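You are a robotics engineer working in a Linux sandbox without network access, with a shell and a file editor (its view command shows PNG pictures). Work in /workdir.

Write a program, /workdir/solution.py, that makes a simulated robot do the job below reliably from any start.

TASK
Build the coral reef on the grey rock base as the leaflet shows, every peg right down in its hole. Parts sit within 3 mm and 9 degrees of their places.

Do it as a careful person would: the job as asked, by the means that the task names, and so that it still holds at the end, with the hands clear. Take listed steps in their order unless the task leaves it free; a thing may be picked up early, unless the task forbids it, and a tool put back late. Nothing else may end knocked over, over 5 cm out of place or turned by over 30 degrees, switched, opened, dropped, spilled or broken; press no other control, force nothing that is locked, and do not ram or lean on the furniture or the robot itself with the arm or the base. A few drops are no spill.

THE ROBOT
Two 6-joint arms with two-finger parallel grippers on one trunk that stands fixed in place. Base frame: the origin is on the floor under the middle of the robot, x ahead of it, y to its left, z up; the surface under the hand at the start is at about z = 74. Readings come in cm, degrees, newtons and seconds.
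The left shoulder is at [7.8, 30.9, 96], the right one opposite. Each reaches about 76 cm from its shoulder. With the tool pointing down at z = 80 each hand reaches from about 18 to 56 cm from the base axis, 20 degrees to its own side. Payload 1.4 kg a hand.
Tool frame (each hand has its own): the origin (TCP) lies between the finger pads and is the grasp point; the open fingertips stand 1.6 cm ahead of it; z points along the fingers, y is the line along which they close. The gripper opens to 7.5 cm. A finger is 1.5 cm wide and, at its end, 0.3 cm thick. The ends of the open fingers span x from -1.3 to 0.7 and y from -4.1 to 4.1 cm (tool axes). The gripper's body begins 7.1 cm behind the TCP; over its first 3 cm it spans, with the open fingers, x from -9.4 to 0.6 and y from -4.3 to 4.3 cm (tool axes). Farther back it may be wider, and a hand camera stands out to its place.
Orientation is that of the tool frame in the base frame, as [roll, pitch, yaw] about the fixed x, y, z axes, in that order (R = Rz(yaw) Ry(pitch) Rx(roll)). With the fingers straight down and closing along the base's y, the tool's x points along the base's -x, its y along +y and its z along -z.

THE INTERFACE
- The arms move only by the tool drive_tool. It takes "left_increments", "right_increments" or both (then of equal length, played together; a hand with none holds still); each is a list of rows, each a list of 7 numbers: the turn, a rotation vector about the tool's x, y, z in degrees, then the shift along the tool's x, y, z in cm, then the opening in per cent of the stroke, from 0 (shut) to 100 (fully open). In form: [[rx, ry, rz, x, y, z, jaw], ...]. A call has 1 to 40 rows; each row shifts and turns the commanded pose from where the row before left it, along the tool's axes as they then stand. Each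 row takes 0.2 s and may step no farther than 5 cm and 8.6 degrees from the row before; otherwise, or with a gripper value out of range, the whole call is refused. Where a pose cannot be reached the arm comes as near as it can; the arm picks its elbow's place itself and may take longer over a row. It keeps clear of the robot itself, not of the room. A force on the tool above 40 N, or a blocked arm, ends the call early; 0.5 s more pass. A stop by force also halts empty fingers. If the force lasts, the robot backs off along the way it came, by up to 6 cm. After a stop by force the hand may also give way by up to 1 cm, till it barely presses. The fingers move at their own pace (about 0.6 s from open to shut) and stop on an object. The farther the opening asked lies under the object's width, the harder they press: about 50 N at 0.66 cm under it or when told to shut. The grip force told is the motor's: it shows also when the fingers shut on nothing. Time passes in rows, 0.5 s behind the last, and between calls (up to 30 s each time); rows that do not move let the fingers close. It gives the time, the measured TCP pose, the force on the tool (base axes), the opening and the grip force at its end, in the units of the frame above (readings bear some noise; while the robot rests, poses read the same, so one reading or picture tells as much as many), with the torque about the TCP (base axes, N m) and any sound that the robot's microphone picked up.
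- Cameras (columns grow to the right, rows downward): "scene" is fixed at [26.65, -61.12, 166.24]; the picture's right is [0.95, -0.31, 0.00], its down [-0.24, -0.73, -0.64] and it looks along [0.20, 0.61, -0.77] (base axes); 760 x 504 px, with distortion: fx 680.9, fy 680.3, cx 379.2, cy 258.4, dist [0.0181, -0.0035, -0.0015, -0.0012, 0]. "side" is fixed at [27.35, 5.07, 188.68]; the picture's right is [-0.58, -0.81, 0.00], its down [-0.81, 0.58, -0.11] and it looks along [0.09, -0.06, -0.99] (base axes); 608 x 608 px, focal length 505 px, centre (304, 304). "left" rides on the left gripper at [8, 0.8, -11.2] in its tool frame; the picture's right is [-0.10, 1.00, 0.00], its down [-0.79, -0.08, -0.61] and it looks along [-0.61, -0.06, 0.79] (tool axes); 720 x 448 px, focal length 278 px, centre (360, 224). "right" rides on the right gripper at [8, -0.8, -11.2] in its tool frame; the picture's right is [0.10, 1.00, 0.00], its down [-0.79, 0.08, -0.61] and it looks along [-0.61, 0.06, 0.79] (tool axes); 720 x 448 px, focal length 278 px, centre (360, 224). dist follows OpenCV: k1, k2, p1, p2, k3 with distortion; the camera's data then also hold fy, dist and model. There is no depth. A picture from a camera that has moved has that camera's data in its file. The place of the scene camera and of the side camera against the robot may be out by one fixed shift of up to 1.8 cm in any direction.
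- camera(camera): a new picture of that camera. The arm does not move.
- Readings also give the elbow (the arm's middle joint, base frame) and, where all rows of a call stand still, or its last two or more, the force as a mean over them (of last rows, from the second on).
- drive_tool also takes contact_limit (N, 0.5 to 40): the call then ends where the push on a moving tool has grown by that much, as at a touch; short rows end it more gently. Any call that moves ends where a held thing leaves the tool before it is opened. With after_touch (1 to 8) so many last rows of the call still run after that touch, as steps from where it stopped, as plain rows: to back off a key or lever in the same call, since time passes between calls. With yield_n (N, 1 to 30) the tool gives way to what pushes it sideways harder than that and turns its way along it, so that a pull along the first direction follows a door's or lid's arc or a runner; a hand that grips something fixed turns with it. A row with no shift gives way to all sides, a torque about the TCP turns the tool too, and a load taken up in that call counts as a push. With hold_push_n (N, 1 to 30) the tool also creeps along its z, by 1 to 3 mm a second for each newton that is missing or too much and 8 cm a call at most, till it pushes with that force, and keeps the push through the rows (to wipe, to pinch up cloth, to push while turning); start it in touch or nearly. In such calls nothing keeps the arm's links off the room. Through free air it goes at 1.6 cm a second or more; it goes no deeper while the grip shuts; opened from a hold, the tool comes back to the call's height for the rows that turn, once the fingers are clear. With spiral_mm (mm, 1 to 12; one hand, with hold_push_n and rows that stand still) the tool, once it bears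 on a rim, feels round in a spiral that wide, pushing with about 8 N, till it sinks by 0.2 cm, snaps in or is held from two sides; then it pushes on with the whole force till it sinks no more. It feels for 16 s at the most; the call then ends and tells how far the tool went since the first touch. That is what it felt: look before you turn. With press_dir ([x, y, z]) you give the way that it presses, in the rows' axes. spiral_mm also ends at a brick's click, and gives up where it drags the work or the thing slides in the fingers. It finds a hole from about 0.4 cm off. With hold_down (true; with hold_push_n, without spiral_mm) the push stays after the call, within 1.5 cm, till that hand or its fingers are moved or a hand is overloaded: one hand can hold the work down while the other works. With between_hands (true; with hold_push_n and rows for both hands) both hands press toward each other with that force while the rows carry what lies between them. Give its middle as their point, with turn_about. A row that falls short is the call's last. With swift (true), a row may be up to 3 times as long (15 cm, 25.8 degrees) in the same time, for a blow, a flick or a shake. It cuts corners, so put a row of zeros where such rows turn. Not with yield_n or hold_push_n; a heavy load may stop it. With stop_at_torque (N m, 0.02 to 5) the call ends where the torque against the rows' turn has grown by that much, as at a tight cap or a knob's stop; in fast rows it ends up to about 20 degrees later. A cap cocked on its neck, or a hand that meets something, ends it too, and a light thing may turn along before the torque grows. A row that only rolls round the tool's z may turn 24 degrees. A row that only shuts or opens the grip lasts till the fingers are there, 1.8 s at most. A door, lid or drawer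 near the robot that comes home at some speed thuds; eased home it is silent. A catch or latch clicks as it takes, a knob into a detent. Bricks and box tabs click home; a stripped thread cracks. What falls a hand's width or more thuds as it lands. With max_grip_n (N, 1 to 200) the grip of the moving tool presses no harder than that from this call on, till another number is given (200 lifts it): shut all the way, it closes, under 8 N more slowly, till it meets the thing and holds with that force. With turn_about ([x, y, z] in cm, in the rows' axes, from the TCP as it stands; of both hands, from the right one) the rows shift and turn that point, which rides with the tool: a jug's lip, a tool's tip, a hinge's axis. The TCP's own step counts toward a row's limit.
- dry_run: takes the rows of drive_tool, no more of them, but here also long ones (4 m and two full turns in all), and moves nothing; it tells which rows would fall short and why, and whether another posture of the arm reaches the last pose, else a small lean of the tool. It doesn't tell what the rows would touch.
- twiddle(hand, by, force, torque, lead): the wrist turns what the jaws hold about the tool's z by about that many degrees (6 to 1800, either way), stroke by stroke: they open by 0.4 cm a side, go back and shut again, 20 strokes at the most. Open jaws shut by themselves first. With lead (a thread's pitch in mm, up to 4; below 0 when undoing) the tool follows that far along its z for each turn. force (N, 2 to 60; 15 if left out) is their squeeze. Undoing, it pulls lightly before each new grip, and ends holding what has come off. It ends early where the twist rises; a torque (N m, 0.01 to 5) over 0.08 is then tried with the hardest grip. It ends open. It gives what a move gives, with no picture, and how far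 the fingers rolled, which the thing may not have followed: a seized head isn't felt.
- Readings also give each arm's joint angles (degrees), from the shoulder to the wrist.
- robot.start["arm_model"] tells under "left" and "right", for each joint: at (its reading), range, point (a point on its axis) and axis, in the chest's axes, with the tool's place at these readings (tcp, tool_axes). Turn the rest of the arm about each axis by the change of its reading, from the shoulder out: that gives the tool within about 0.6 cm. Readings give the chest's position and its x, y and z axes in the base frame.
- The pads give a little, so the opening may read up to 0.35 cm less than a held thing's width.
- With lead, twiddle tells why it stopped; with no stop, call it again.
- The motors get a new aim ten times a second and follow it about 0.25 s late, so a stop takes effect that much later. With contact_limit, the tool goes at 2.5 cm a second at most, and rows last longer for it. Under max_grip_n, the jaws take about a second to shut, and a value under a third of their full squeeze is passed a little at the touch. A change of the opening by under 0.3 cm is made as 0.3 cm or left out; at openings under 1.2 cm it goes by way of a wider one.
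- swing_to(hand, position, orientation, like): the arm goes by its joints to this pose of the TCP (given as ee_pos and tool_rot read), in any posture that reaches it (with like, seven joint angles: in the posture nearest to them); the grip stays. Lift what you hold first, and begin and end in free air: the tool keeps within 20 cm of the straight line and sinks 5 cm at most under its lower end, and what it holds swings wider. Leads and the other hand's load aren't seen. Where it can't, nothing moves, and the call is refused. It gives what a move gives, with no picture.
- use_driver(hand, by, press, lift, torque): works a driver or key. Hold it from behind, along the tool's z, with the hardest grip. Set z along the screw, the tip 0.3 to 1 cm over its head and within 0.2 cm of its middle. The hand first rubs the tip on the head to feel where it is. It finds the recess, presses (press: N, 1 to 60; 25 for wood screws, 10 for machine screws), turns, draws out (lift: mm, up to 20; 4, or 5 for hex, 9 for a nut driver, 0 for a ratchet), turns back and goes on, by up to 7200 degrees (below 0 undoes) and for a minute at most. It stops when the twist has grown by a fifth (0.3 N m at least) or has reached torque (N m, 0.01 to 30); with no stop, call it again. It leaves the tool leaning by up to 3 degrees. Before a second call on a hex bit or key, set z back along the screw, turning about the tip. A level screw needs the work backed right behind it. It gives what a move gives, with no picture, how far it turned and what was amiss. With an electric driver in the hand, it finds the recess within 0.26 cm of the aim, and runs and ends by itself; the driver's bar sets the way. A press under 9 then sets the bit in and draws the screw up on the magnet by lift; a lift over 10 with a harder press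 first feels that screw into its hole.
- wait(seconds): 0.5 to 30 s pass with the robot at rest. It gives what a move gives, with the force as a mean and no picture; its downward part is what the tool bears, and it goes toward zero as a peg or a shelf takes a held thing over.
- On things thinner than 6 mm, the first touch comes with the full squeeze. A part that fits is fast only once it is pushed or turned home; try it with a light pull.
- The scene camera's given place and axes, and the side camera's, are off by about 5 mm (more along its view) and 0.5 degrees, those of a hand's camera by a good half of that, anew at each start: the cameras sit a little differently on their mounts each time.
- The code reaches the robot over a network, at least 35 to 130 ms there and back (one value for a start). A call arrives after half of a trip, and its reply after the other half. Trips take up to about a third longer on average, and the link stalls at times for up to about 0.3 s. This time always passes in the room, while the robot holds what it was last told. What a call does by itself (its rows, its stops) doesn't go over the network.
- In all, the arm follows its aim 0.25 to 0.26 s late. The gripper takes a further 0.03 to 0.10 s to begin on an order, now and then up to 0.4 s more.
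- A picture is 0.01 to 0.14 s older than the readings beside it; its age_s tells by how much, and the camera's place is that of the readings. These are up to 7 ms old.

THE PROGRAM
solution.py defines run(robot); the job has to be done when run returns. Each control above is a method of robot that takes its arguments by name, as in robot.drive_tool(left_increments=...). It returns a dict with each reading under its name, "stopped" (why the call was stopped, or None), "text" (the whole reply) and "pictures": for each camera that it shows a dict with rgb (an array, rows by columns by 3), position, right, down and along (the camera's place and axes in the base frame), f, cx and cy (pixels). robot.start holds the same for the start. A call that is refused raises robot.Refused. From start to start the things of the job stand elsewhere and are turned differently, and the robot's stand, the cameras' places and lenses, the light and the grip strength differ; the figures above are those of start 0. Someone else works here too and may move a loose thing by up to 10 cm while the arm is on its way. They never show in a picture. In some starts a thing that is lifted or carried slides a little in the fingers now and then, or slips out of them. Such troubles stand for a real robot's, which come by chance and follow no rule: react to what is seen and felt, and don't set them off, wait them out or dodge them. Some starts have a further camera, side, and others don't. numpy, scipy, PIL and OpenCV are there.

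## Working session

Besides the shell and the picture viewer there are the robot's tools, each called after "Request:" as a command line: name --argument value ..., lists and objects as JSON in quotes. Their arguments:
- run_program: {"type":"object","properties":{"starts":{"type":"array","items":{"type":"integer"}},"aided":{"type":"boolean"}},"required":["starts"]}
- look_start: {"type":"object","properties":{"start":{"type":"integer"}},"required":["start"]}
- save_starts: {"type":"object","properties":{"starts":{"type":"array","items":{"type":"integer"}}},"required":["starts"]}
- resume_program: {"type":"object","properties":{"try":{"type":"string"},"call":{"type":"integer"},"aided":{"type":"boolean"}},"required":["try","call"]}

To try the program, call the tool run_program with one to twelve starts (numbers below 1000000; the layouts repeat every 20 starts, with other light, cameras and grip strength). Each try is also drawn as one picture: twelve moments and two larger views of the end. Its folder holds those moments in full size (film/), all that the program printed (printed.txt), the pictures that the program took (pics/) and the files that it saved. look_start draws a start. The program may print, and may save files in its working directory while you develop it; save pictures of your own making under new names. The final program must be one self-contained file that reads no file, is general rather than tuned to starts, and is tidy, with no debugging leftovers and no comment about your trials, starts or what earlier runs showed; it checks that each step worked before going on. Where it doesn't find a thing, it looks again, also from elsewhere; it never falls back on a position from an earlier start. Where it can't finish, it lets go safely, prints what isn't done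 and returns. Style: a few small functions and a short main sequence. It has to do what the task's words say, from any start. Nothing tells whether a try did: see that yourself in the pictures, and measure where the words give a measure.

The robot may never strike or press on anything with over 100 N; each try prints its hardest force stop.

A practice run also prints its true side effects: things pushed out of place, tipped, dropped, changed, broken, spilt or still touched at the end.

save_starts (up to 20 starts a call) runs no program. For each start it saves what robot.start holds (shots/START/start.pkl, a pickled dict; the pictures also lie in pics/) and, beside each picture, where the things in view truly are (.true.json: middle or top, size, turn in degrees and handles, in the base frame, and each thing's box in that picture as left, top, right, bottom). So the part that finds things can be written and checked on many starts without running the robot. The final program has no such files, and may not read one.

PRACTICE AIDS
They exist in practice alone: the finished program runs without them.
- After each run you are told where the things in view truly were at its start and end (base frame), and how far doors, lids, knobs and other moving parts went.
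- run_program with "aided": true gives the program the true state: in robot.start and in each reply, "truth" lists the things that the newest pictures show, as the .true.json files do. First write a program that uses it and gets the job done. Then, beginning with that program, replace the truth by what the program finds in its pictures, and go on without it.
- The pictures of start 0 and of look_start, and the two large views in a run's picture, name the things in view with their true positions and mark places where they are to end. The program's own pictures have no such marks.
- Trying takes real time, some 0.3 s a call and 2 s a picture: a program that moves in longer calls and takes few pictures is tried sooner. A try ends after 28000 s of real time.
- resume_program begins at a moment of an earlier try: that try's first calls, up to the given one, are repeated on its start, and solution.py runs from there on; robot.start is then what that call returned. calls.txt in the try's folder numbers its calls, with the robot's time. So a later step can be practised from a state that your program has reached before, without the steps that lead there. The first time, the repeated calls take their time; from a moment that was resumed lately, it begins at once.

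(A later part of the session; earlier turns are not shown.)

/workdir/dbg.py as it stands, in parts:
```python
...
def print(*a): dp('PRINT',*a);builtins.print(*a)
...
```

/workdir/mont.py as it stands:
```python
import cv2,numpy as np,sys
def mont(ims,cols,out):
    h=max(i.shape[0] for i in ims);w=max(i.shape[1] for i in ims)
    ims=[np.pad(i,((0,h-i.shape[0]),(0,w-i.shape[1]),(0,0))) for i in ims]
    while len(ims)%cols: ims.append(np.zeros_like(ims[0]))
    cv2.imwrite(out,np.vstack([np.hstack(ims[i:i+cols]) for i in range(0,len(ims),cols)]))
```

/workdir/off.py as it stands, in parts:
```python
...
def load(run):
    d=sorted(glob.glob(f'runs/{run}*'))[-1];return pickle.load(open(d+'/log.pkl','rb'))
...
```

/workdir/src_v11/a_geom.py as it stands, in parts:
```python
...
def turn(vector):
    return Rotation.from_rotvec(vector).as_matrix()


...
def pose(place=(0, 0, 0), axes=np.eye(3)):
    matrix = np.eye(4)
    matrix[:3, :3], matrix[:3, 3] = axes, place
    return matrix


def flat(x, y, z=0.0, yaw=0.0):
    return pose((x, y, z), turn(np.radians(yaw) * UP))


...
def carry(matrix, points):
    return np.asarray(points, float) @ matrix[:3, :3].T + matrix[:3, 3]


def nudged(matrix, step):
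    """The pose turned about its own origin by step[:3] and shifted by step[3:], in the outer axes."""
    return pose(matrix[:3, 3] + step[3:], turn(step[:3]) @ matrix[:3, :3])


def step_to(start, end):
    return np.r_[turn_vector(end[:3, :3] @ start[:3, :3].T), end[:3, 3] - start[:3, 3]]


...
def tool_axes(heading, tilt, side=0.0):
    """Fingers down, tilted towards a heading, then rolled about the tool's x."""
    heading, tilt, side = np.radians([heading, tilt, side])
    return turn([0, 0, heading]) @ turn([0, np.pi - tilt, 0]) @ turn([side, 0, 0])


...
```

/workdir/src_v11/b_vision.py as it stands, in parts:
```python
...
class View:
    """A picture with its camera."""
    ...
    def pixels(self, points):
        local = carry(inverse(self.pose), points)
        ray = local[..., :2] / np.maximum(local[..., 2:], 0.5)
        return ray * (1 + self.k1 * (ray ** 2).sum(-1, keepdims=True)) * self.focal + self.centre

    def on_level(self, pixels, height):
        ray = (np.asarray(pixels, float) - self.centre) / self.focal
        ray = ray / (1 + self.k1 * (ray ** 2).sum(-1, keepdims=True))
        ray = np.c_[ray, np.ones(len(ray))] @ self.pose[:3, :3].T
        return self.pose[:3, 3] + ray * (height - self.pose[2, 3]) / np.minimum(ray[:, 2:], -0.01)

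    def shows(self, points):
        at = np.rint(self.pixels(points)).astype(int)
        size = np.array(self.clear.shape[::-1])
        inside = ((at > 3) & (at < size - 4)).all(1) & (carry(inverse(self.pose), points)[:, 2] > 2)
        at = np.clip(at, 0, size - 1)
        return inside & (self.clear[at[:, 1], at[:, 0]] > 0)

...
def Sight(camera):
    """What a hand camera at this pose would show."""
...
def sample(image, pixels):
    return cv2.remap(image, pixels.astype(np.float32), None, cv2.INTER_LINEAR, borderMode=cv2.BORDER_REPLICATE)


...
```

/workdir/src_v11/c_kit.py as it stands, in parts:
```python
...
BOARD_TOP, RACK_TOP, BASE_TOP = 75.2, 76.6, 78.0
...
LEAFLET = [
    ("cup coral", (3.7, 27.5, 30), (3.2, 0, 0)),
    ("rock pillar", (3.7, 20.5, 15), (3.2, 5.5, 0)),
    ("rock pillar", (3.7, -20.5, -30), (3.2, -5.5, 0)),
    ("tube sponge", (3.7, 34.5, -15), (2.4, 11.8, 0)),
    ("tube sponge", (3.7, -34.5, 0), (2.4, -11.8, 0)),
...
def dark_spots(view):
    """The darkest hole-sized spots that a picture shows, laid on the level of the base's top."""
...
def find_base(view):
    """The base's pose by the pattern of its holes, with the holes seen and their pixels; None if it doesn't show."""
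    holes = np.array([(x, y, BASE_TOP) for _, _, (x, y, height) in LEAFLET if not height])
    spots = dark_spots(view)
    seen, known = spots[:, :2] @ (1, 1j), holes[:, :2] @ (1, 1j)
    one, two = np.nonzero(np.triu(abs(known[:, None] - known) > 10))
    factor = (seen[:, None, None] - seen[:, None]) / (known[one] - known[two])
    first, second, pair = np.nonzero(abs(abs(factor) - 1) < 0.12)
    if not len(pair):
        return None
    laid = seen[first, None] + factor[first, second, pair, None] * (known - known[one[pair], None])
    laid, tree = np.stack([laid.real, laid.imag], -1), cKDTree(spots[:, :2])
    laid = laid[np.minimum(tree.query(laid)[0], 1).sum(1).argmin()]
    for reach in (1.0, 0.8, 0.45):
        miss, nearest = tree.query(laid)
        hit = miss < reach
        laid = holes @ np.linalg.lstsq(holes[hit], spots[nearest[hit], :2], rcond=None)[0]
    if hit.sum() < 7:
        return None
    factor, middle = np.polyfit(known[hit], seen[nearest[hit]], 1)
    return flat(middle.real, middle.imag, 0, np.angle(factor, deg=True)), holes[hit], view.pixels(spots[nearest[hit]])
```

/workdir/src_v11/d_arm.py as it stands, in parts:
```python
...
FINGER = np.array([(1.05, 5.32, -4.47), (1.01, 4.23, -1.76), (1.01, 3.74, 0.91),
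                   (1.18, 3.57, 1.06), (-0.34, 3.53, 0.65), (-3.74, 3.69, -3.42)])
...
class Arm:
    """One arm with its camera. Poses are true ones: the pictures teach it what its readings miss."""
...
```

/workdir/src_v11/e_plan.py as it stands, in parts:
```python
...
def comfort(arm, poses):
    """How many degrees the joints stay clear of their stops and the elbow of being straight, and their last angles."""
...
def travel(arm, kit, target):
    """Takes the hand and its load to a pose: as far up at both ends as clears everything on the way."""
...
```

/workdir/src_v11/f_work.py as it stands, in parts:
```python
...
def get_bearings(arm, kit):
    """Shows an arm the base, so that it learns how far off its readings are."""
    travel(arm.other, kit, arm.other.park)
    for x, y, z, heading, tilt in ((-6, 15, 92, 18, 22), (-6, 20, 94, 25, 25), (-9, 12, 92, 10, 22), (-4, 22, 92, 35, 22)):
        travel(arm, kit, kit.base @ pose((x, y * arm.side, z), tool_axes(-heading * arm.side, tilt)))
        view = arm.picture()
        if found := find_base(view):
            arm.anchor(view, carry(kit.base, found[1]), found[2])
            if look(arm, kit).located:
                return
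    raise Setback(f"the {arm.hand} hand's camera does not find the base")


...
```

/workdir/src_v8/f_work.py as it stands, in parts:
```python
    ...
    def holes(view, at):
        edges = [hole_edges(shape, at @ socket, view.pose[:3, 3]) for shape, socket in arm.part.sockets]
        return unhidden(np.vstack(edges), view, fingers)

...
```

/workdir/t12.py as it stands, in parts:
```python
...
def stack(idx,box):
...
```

View /workdir/v/a.png

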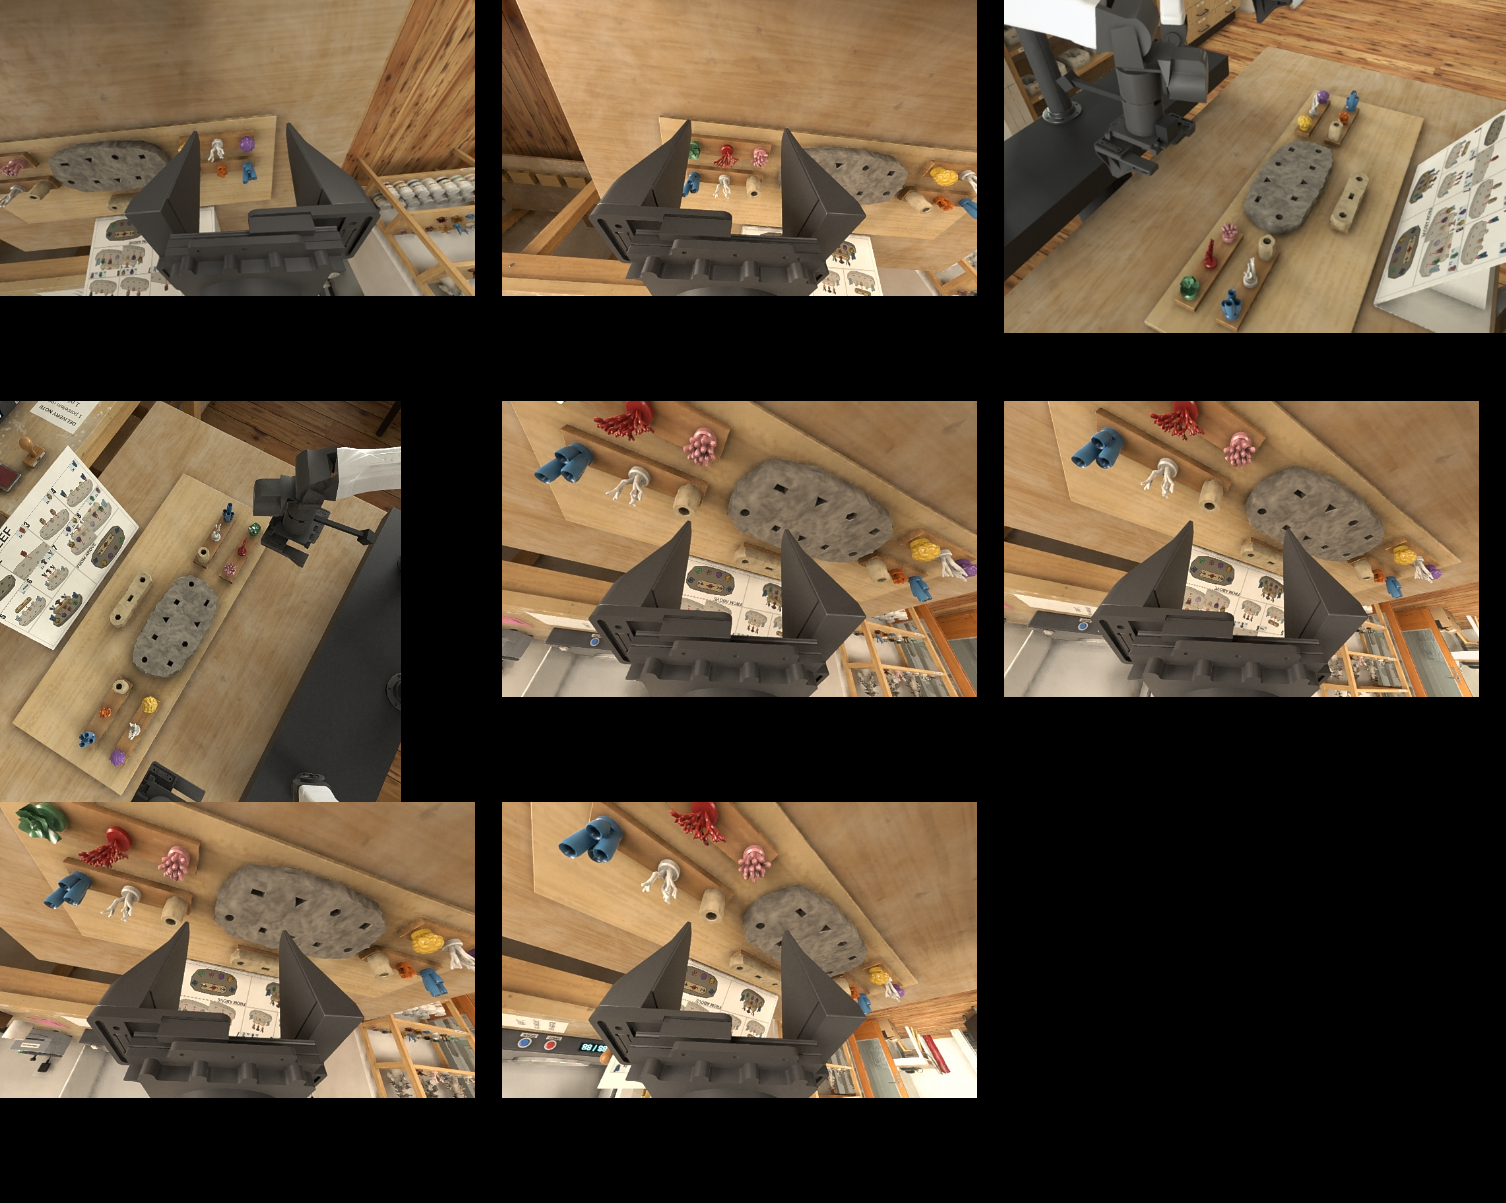

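```bash
cd /workdir && cat > t45.py <<'E'
exec(open('off.py').read())
import json
st=pickle.load(open('shots/13/start.pkl','rb'));rb=types.SimpleNamespace(start=st)
def mask(view,mount):
    keep=view.pose;view.pose=mount
    finger=np.vstack([FINGER,(-5.5,FINGER[-1,1],-7),(1,FINGER[0,1]+1,-7)]);body=[(1,-6,-6),(1,6,-6),(-5.5,6,-6),(-5.5,-6,-6),(1,-6,-10),(1,6,-10)]
    view.clear[:]=1
    for p in(finger,finger*(1,-1,1),body):cv2.fillConvexPoly(view.clear,cv2.convexHull(view.pixels(p).astype(np.int32)),0)
    view.clear=cv2.erode(view.clear,np.ones((9,9),np.uint8));view.pose=keep
arms={h:Arm(rb,h) for h in('left','right')}
H=np.array([(x,y,BASE_TOP) for _,_,(x,y,h) in LEAFLET if not h]);base=flat(50.3,12.2)
for n in('004','008','013','016'):
    j=json.load(open(f'runs/016_start56/pics/{n}_right.json'));j['rgb']=cv2.imread(f'runs/016_start56/pics/{n}_right.png')[:,:,::-1]
    v=View(j);mask(v,arms['right'].mount);s=dark_spots(v);r=find_base(v);print(n,len(s),r and len(r[1]));print(s[:12,:2].T)
rng=np.random.default_rng(0);E=np.c_[np.radians(3.5)*rng.normal(size=(40,3)),rng.normal(size=(40,3))]
res=[]
v=Sight(np.eye(4));mask(v,arms['right'].mount)
for x,y,z,h,t in product((-9,-6,-3,0,3),(8,12,15,20),(92,95),(0,10,18,25,35),(16,22,28,34,40)):
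    T=base@pose((x,-y,z),tool_axes(h,t));n=[]
    for e in E:
        v.pose=nudged(T,e)@pose(axes=turn([0,np.radians(3),0]))@arms['right'].mount;n.append(v.shows(carry(base,H)).sum())
    v.pose=T@arms['right'].mount;P=carry(base,H);area=min(abs(np.cross(v.pixels(P+(1,0,0))-v.pixels(P),v.pixels(P+(0,1,0))-v.pixels(P))))
    res.append((np.mean(np.array(n)>=8),np.mean(n),area,x,y,z,h,t))
for r in res:
    if r[3:] in((-6,15,92,18,22),(-9,12,92,10,22)):print('old',np.round(r,2))
for r in sorted(res,key=lambda r:-(r[0]+r[2]/300))[:14]:
    x,y,z,h,t=r[3:];print(np.round(r,2),[round(comfort(a,[base@pose((x,y*a.side,z),tool_axes(-h*a.side,t))])[0]) for a in arms.values()])
E
python t45.py 2>&1 | grep -v Deprec; grep -h find_base runs/01[345]_*/out.txt | awk '{print $2}' | sort | uniq -c
```

```text
  v.pose=T@arms['right'].mount;P=carry(base,H);area=min(abs(np.cross(v.pixels(P+(1,0,0))-v.pixels(P),v.pixels(P+(0,1,0))-v.pixels(P))))
004 36 7
[[ 59.4  48.4  57.   55.8  48.6  58.8  48.   55.4  72.8  58.2  60.6  47.8]
 [ -6.6   5.6  10.4 -22.8  20.  -23.   12.8   3.2  11.   23.8 -26.4 -14.4]]
008 36 None
[[ 60.   49.   56.4  56.2  59.4  61.2  57.6  73.2  49.2  74.2  48.6  61.6]
 [ -5.6   5.8 -22.6   3.4 -22.  -25.2  10.8  11.8  20.4  19.6  13.   53. ]]
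013 36 None
[[ 57.4  60.   48.6  48.8  48.2  45.   55.8  50.4  55.6  47.   48.4  73.6]
 [ 10.2  -7.6   5.6  20.   12.6 -20.8 -23.   27.8   3.  -20.8 -15.   10.2]]
016 36 None
[[ 59.2  60.6  56.   58.6  48.6  72.8  55.6  72.2  49.6  48.6  48.   73.6]
 [ -5.  -24.4 -22.4 -21.4   5.4  19.6   3.2  12.   27.2  19.8  12.6  27.8]]
old [ 0.85  8.05 38.88 -9.   12.   92.   10.   22.  ]
old [ 0.82  8.1  36.03 -6.   15.   92.   18.   22.  ]
[ 1.    9.   89.01 -3.    8.   92.    0.   22.  ] [43, -99]
[ 1.    9.   86.66 -3.   12.   92.    0.   22.  ] [44, 23]
[ 1.    9.   85.11 -3.    8.   92.    0.   16.  ] [33, -99]
[ 1.    8.75 84.95 -3.   15.   92.    0.   22.  ] [44, 28]
[ 1.    8.98 82.94 -3.   12.   92.    0.   16.  ] [35, 0]
[ 1.    8.82 81.35 -3.   15.   92.    0.   16.  ] [35, 17]
[ 1.    9.   79.86 -3.    8.   95.    0.   16.  ] [27, -99]
[ 1.    9.   77.94 -3.   12.   95.    0.   16.  ] [28, -99]
[ 1.    8.95 77.7   0.   12.   92.   10.   16.  ] [31, -99]
[ 1.    9.   76.54 -3.   15.   95.    0.   16.  ] [28, 6]
[ 0.95  8.43 89.83 -3.   15.   92.    0.   28.  ] [53, 38]
[ 1.    8.95 72.99  0.   15.   92.   10.   16.  ] [31, -99]
[ 1.    9.   72.67 -6.    8.   92.    0.   34.  ] [62, 40]
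[ 1.   9.  70.8 -6.  12.  92.   0.  34. ] [60, 46]
      8 (8,
     67 (9,
```

```bash
cd /workdir && python - <<'E'
def sub(f,a,b):
    s=open(f).read();assert s.count(a)==1,(f,a,s.count(a));open(f,'w').write(s.replace(a,b))
sub('src/c_kit.py','abs(abs(factor) - 1) < 0.12','abs(np.log(abs(factor) + 1e-9)) < 0.25')
sub('src/f_work.py','''    for x, y, z, heading, tilt in ((-6, 15, 92, 18, 22), (-6, 20, 94, 25, 25), (-9, 12, 92, 10, 22), (-4, 22, 92, 35, 22)):
        travel(arm, kit, kit.base @ pose((x, y * arm.side, z), tool_axes(-heading * arm.side, tilt)))
''','''    for x, y, heading, tilt in ((-4, 13, 0, 26), (-6, 12, 0, 36), (-6, 15, 18, 22), (-1, 14, 0, 30), (-8, 12, 0, 20)):
        travel(arm, kit, kit.base @ pose((x, y * arm.side, 92), tool_axes(-heading * arm.side, tilt)))
''')
E
cat > t46.py <<'E'
exec(open('t45.py').read().split("rng=")[0].replace(";print(s[:12,:2].T)",""))
for x,y,h,t in((-4, 13, 0, 26), (-6, 12, 0, 36), (-6, 15, 18, 22), (-1, 14, 0, 30), (-8, 12, 0, 20)):
    print([round(comfort(a,[b@pose((x,y*a.side,92),tool_axes(-h*a.side,t))])[0]) for a in arms.values() for b in(base,flat(51.5,14.5))])
# fixed cameras of every run so far
import collections;C=collections.Counter();t0=time.time()
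for d in sorted(glob.glob('runs/01[1-6]_*')):
    got={}
    for cam in('side','scene'):
        j=json.load(open(f'{d}/pics/000_{cam}.json'));j['rgb']=cv2.imread(f'{d}/pics/000_{cam}.png')[:,:,::-1];r=find_base(View(j))
        if r is None:C[cam,'none']+=1;continue
        p=r[0];yaw=np.degrees(np.arctan2(p[1,0],p[0,0]));ok=abs(p[0,3]-50)<4 and abs(p[1,3]-13)<4 and abs(yaw)<3;C[cam,ok,len(r[1])]+=1
        if not ok:print(d,cam,p[:2,3],yaw)
print(C,time.time()-t0)
E
python t46.py
```

```text
004 36 7
008 36 None
013 36 None
016 36 None
[51, 50, 33, 26]
[58, 59, 49, 45]
[46, 44, 37, 32]
[55, 54, 38, 25]
[44, 44, 27, 21]
Counter({('side', np.True_, 9): 56, ('scene', np.True_, 9): 35, ('scene', 'none'): 12, ('scene', np.True_, 7): 7, ('scene', np.True_, 8): 3, ('side', 'none'): 1}) 5.593147039413452
```

```bash
cd /workdir && cat > t47.py <<'E'
exec(open('t45.py').read().split("for n in(")[0])
o=[]
def pic(d,n,cam):
    j=json.load(open(f'{d}/pics/{n}_{cam}.json'));j['rgb']=cv2.imread(f'{d}/pics/{n}_{cam}.png')[:,:,::-1];v=View(j)
    if cam=='right':mask(v,arms['right'].mount)
    return v
V=[pic('runs/016_start56',n,'right') for n in('008','013')]
for cam in('side','scene'):
    V+=[v for d in sorted(glob.glob('runs/01[1-6]_*')) if find_base(v:=pic(d,'000',cam)) is None][:3]
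for v in V:
    grid=np.mgrid[25:80:0.2,-45:55:0.2,BASE_TOP:BASE_TOP+1][...,0].transpose(1,2,0)
    im=sample(np.ascontiguousarray(v.rgb[:,:,::-1]),v.pixels(grid));im[~v.shows(grid.reshape(-1,3)).reshape(im.shape[:2])]//=2
    for s in dark_spots(v):cv2.circle(im,(int((s[1]+45)*5),int((s[0]-25)*5)),7,(0,255,0),1)
    o.append(im)
mont(o,3,'v/a.png')
E
python t47.py
```

```text
(no output)
```

View /workdir/v/a.png

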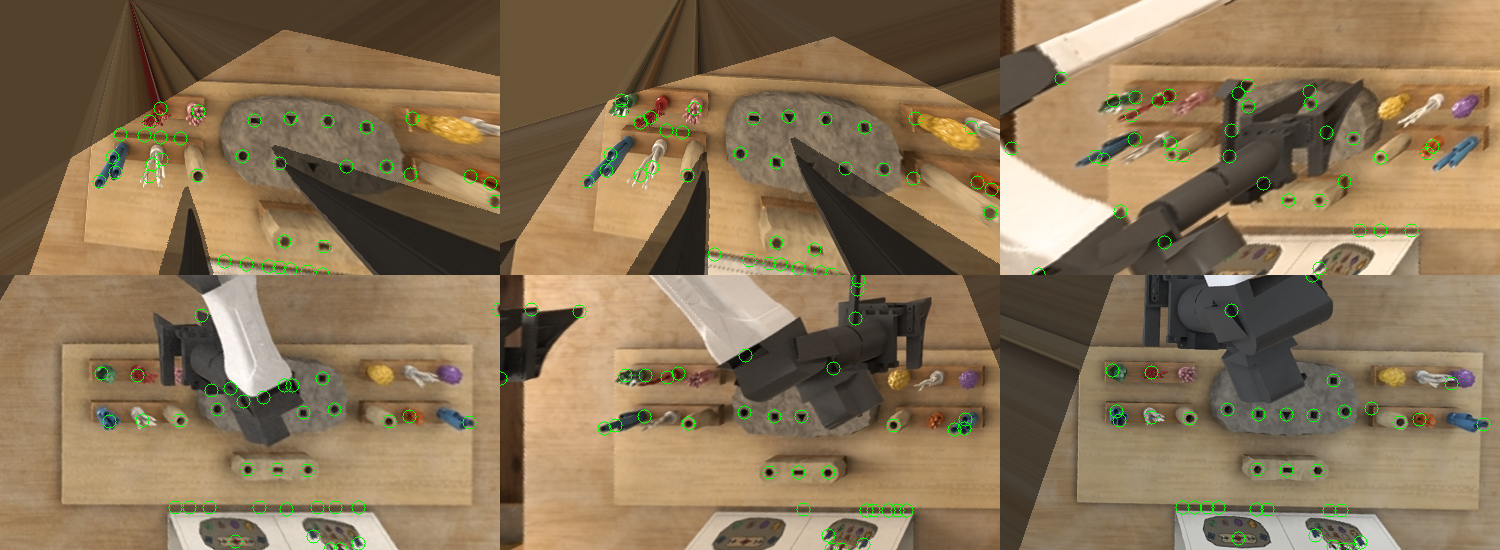

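```bash
cd /workdir && python - <<'E'
def sub(f,a,b):
    s=open(f).read();assert s.count(a)==1,(f,a,s.count(a));open(f,'w').write(s.replace(a,b))
sub('src/c_kit.py','''    laid = laid[np.minimum(tree.query(laid)[0], 1).sum(1).argmin()]
    for reach in (1.0, 0.8, 0.45):
        miss, nearest = tree.query(laid)
        hit = miss < reach
        laid = holes @ np.linalg.lstsq(holes[hit], spots[nearest[hit], :2], rcond=None)[0]
    if hit.sum() < 7:
        return None
''','''    laid = laid[np.minimum(tree.query(laid)[0], 1.5).sum(1).argmin()]
    for reach in (1.5, 1.0, 0.3):
        miss, nearest = tree.query(laid)
        if (hit := miss < reach).sum() < 7:
            return None
        slant = cv2.findHomography(holes[hit, :2], spots[nearest[hit], :2])[0]
        laid = cv2.perspectiveTransform(holes[None, :, :2], slant)[0]
''')
E
python t46.py
```

```text
004 36 8
008 36 8
013 36 None
016 36 None
[51, 50, 33, 26]
[58, 59, 49, 45]
[46, 44, 37, 32]
[55, 54, 38, 25]
[44, 44, 27, 21]
Counter({('side', np.True_, 9): 56, ('scene', np.True_, 9): 35, ('scene', 'none'): 12, ('scene', np.True_, 7): 7, ('scene', np.True_, 8): 3, ('side', 'none'): 1}) 5.980433702468872
```

```bash
cd /workdir && cat > t48.py <<'E'
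exec(open('t47.py').read().split("V=[")[0])
v=pic('runs/016_start56','013','right');spots=dark_spots(v);holes=H
print(spots[(abs(spots[:,0]-53)<7)&(abs(spots[:,1]-16)<17),:2].T)
seen, known = spots[:, :2] @ (1, 1j), holes[:, :2] @ (1, 1j)
one, two = np.nonzero(np.triu(abs(known[:, None] - known) > 10))
factor = (seen[:, None, None] - seen[:, None]) / (known[one] - known[two])
first, second, pair = np.nonzero(abs(np.log(abs(factor)+1e-9)) < 0.25)
laid = seen[first, None] + factor[first, second, pair, None] * (known - known[one[pair], None])
laid, tree = np.stack([laid.real, laid.imag], -1), cKDTree(spots[:, :2])
c=np.minimum(tree.query(laid)[0], 1.5).sum(1)
for k in np.argsort(c)[:6]:print(c[k].round(1),tree.query(laid[k])[0],laid[k].mean(0),abs(factor[first[k],second[k],pair[k]]))
E
python t48.py
```

```text
[[57.4 48.6 48.8 48.2 50.4 55.6 58.8 58.6]
 [10.2  5.6 20.  12.6 27.8  3.  31.6 24. ]]
7.2 [5.59 1.98 0.87 2.47 0.8  0.   0.74 0.25 0.  ] [53.47 16.07] 1.159556166139061
7.2 [5.84 1.43 0.75 1.61 1.   0.5  0.   0.5  0.  ] [53.74 16.36] 1.1974652382755213
7.3 [6.36 1.17 0.   1.73 0.42 0.77 0.   1.05 0.85] [53.83 16.8 ] 1.1569170007932152
7.3 [5.9  2.09 0.58 2.94 0.   0.   1.04 0.55 0.6 ] [53.35 16.3 ] 1.1150693123068287
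7.3 [6.28 1.3  0.31 1.83 0.   0.78 0.   1.06 0.84] [53.64 16.79] 1.1522029296207195
7.3 [0.66 0.   0.54 7.05 5.76 1.92 5.24 0.12 0.  ] [ 52.73 -16.21] 1.1316161632920092
```

```bash
cd /workdir && python - <<'E'
def sub(f,a,b):
    s=open(f).read();assert s.count(a)==1,(f,a,s.count(a));open(f,'w').write(s.replace(a,b))
sub('src/c_kit.py','''        if (hit := miss < reach).sum() < 7:
            return None
        slant = cv2.findHomography(holes[hit, :2], spots[nearest[hit], :2])[0]
''','''        hit = miss < reach
        if hit.sum() < 7 or (slant := cv2.findHomography(holes[hit, :2], spots[nearest[hit], :2])[0]) is None:
            return None
''')
E
cat > t49.py <<'E'
exec(open('t47.py').read().split("V=[")[0])
v=pic('runs/016_start56','004','right');r=find_base(v);P=carry(base,r[1]);p0=v.pose.copy()
def m(s): v.pose=nudged(p0,s);return (v.pixels(P)-r[2]).ravel()
b=least_squares(m,np.zeros(6));print('camera error in 56',deg(b.x),abs(b.fun).max())
A=[]
for d in sorted(glob.glob('runs/015_*')):
    for l in pickle.load(open(d+'/log.pkl','rb')):
        if l['tag']=='get_bearings':A.append(deg(step_to(l['read'],l['tool'])))
A=np.array(A);print(A.mean(0),A.std(0))
rng=np.random.default_rng(0);E=(A.mean(0)+1.8*A.std(0)*rng.normal(size=(150,6)))*np.r_[[np.pi/180]*3,1,1,1]
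v=Sight(np.eye(4));mt=arms['right'].mount;mask(v,mt)
for x,y,h,t in((-4, 13, 0, 26), (-6, 12, 0, 36), (-6, 15, 18, 22), (-1, 14, 0, 30), (-8, 12, 0, 20),(-3,11,0,30),(-3,12,0,22),(0,10,0,34),(-2,12,-10,28),(-2,10,-10,32)):
    T=base@pose((x,-y,92),tool_axes(h,t));ok=0
    for e in E:
        v.pose=nudged(T,e)@mt;P=carry(base,H);px=v.pixels(P[v.shows(P)]);v.pose=T@mt
        S=v.on_level(px,BASE_TOP) if len(px) else np.zeros((0,3));dark_spots=lambda _:S
        r=len(S)>1 and find_base(v);ok+=bool(r)
    print(x,y,h,t,ok/len(E),[round(comfort(a,[b@pose((x,y*a.side,92),tool_axes(-h*a.side,t))])[0]) for a in arms.values() for b in(base,flat(51.5,14.5))])
E
python t49.py
```

```text
camera error in 56 [-3.9   5.5   1.16  1.25 -0.95  0.73] 1.2571113272708772
[-0.66  0.49  0.39 -0.29 -0.05 -0.1 ] [1.73 2.06 2.02 0.83 0.94 0.34]
-4 13 0 26 0.9266666666666666 [51, 50, 33, 26]
-6 12 0 36 0.9066666666666666 [58, 59, 49, 45]
-6 15 18 22 0.9066666666666666 [46, 44, 37, 32]
-1 14 0 30 0.46 [55, 54, 38, 25]
-8 12 0 20 0.9733333333333334 [44, 44, 27, 21]
-3 11 0 30 0.7933333333333333 [56, 56, 35, 21]
-3 12 0 22 0.9466666666666667 [44, 43, 23, -10]
0 10 0 34 0.09333333333333334 [60, 60, 29, 8]
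-2 12 -10 28 0.2866666666666667 [51, 51, 26, 3]
-2 10 -10 32 0.16 [56, 56, 25, -1]
```

```bash
cd /workdir && cat > t50.py <<'E'
exec(open('t49.py').read().split("for x,y,h,t in(")[0])
E=E[:70]*1.25;R={}
for x,y,z,h,t in product((-12,-9,-6,-3),(8,12,16),(92,95),(0,10,20),(12,18,24,30)):
    if min(comfort(a,[flat(51,14)@pose((x,y*a.side,z),tool_axes(-h*a.side,t))])[0] for a in arms.values())<15:continue
    T=base@pose((x,-y,z),tool_axes(h,t));ok=[]
    for e in E:
        v.pose=nudged(T,e)@mt;P=carry(base,H);px=v.pixels(P[v.shows(P)]);v.pose=T@mt
        S=v.on_level(px,BASE_TOP) if len(px) else np.zeros((0,3));dark_spots=lambda _:S
        ok.append(bool(len(S)>1 and find_base(v)))
    R[x,y,z,h,t]=np.array(ok)
for k in sorted(R,key=lambda k:-R[k].mean())[:8]:print(k,R[k].mean())
done=np.zeros(len(E),bool)
for _ in range(4):
    k=max(R,key=lambda k:(R[k]|done).mean()+.1*R[k].mean());done|=R[k];print('greedy',k,R[k].mean(),done.mean());del R[k]
E
python t50.py
```

```text
camera error in 56 [-3.9   5.5   1.16  1.25 -0.95  0.73] 1.2571113272708772
[-0.66  0.49  0.39 -0.29 -0.05 -0.1 ] [1.73 2.06 2.02 0.83 0.94 0.34]
(-9, 8, 95, 10, 24) 0.9571428571428572
(-6, 8, 95, 20, 30) 0.9428571428571428
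(-9, 8, 95, 0, 30) 0.9285714285714286
(-9, 8, 95, 20, 24) 0.9285714285714286
(-6, 8, 92, 10, 24) 0.9285714285714286
(-6, 8, 95, 10, 30) 0.9285714285714286
(-6, 12, 95, 20, 24) 0.9285714285714286
(-9, 8, 95, 10, 30) 0.9142857142857143
greedy (-9, 8, 95, 10, 24) 0.9571428571428572 0.9571428571428572
greedy (-9, 8, 95, 20, 24) 0.9285714285714286 0.9857142857142858
greedy (-6, 12, 95, 20, 24) 0.9285714285714286 1.0
greedy (-6, 8, 95, 20, 30) 0.9428571428571428 1.0
```

```bash
cd /workdir && python - <<'E'
def sub(f,a,b):
    s=open(f).read();assert s.count(a)==1,(f,a,s.count(a));open(f,'w').write(s.replace(a,b))
sub('src/f_work.py','''    for x, y, heading, tilt in ((-4, 13, 0, 26), (-6, 12, 0, 36), (-6, 15, 18, 22), (-1, 14, 0, 30), (-8, 12, 0, 20)):
        travel(arm, kit, kit.base @ pose((x, y * arm.side, 92), tool_axes(-heading * arm.side, tilt)))
''','''    for x, y, z, heading, tilt in ((-8, 9, 94, 10, 24), (-6, 8, 92, 10, 24), (-6, 12, 95, 20, 24), (-9, 12, 92, 0, 20),
                                   (-6, 8, 95, 20, 30)):
        travel(arm, kit, kit.base @ pose((x, y * arm.side, z), tool_axes(-heading * arm.side, tilt)))
''')
E
python t46.py | tail -1; sh mk.sh none.py; python - <<'E'
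import json,glob
print(open(sorted(glob.glob('/workdir/shots/13/pics/*side*.true.json'))[0]).read()[:900])
E
```

```text
Counter({('side', np.True_, 9): 56, ('scene', np.True_, 9): 35, ('scene', 'none'): 12, ('scene', np.True_, 7): 7, ('scene', np.True_, 8): 3, ('side', 'none'): 1}) 5.787688970565796
{"time_s": 0.0, "things": [{"name": "rock base", "centre": [50.8, 13.0, 76.6], "size": [29.5, 15.6, 2.8], "yaw": -90.0, "tilt": 0, "foot_top_z": [75.2, 78.0], "box": [224, 264, 379, 348]}, {"name": "cup coral", "centre": [54.5, 40.5, 77.6], "size": [2.8, 2.8, 4.4], "yaw": -60.0, "tilt": 0, "foot_top_z": [75.4, 79.8], "box": [152, 260, 169, 278]}, {"name": "tube sponge", "centre": [54.5, 47.5, 79.0], "size": [3.7, 3.4, 7.2], "yaw": -105.0, "tilt": 0, "foot_top_z": [75.4, 82.6], "box": [109, 251, 134, 274]}, {"name": "tube sponge", "centre": [54.5, -21.5, 79.0], "size": [3.7, 3.4, 7.2], "yaw": -90.0, "tilt": 0, "foot_top_z": [75.4, 82.6], "box": [478, 290, 499, 312]}, {"name": "staghorn coral", "centre": [46.0, 40.5, 79.1], "size": [3.7, 2.6, 7.4], "yaw": -65.0, "tilt": 0, "foot_top_z": [75.4, 82.8], "box": [136, 298, 160, 320]}, {"name": "staghorn coral", "centre": [54.5, -14.5, 79.1], "s
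```

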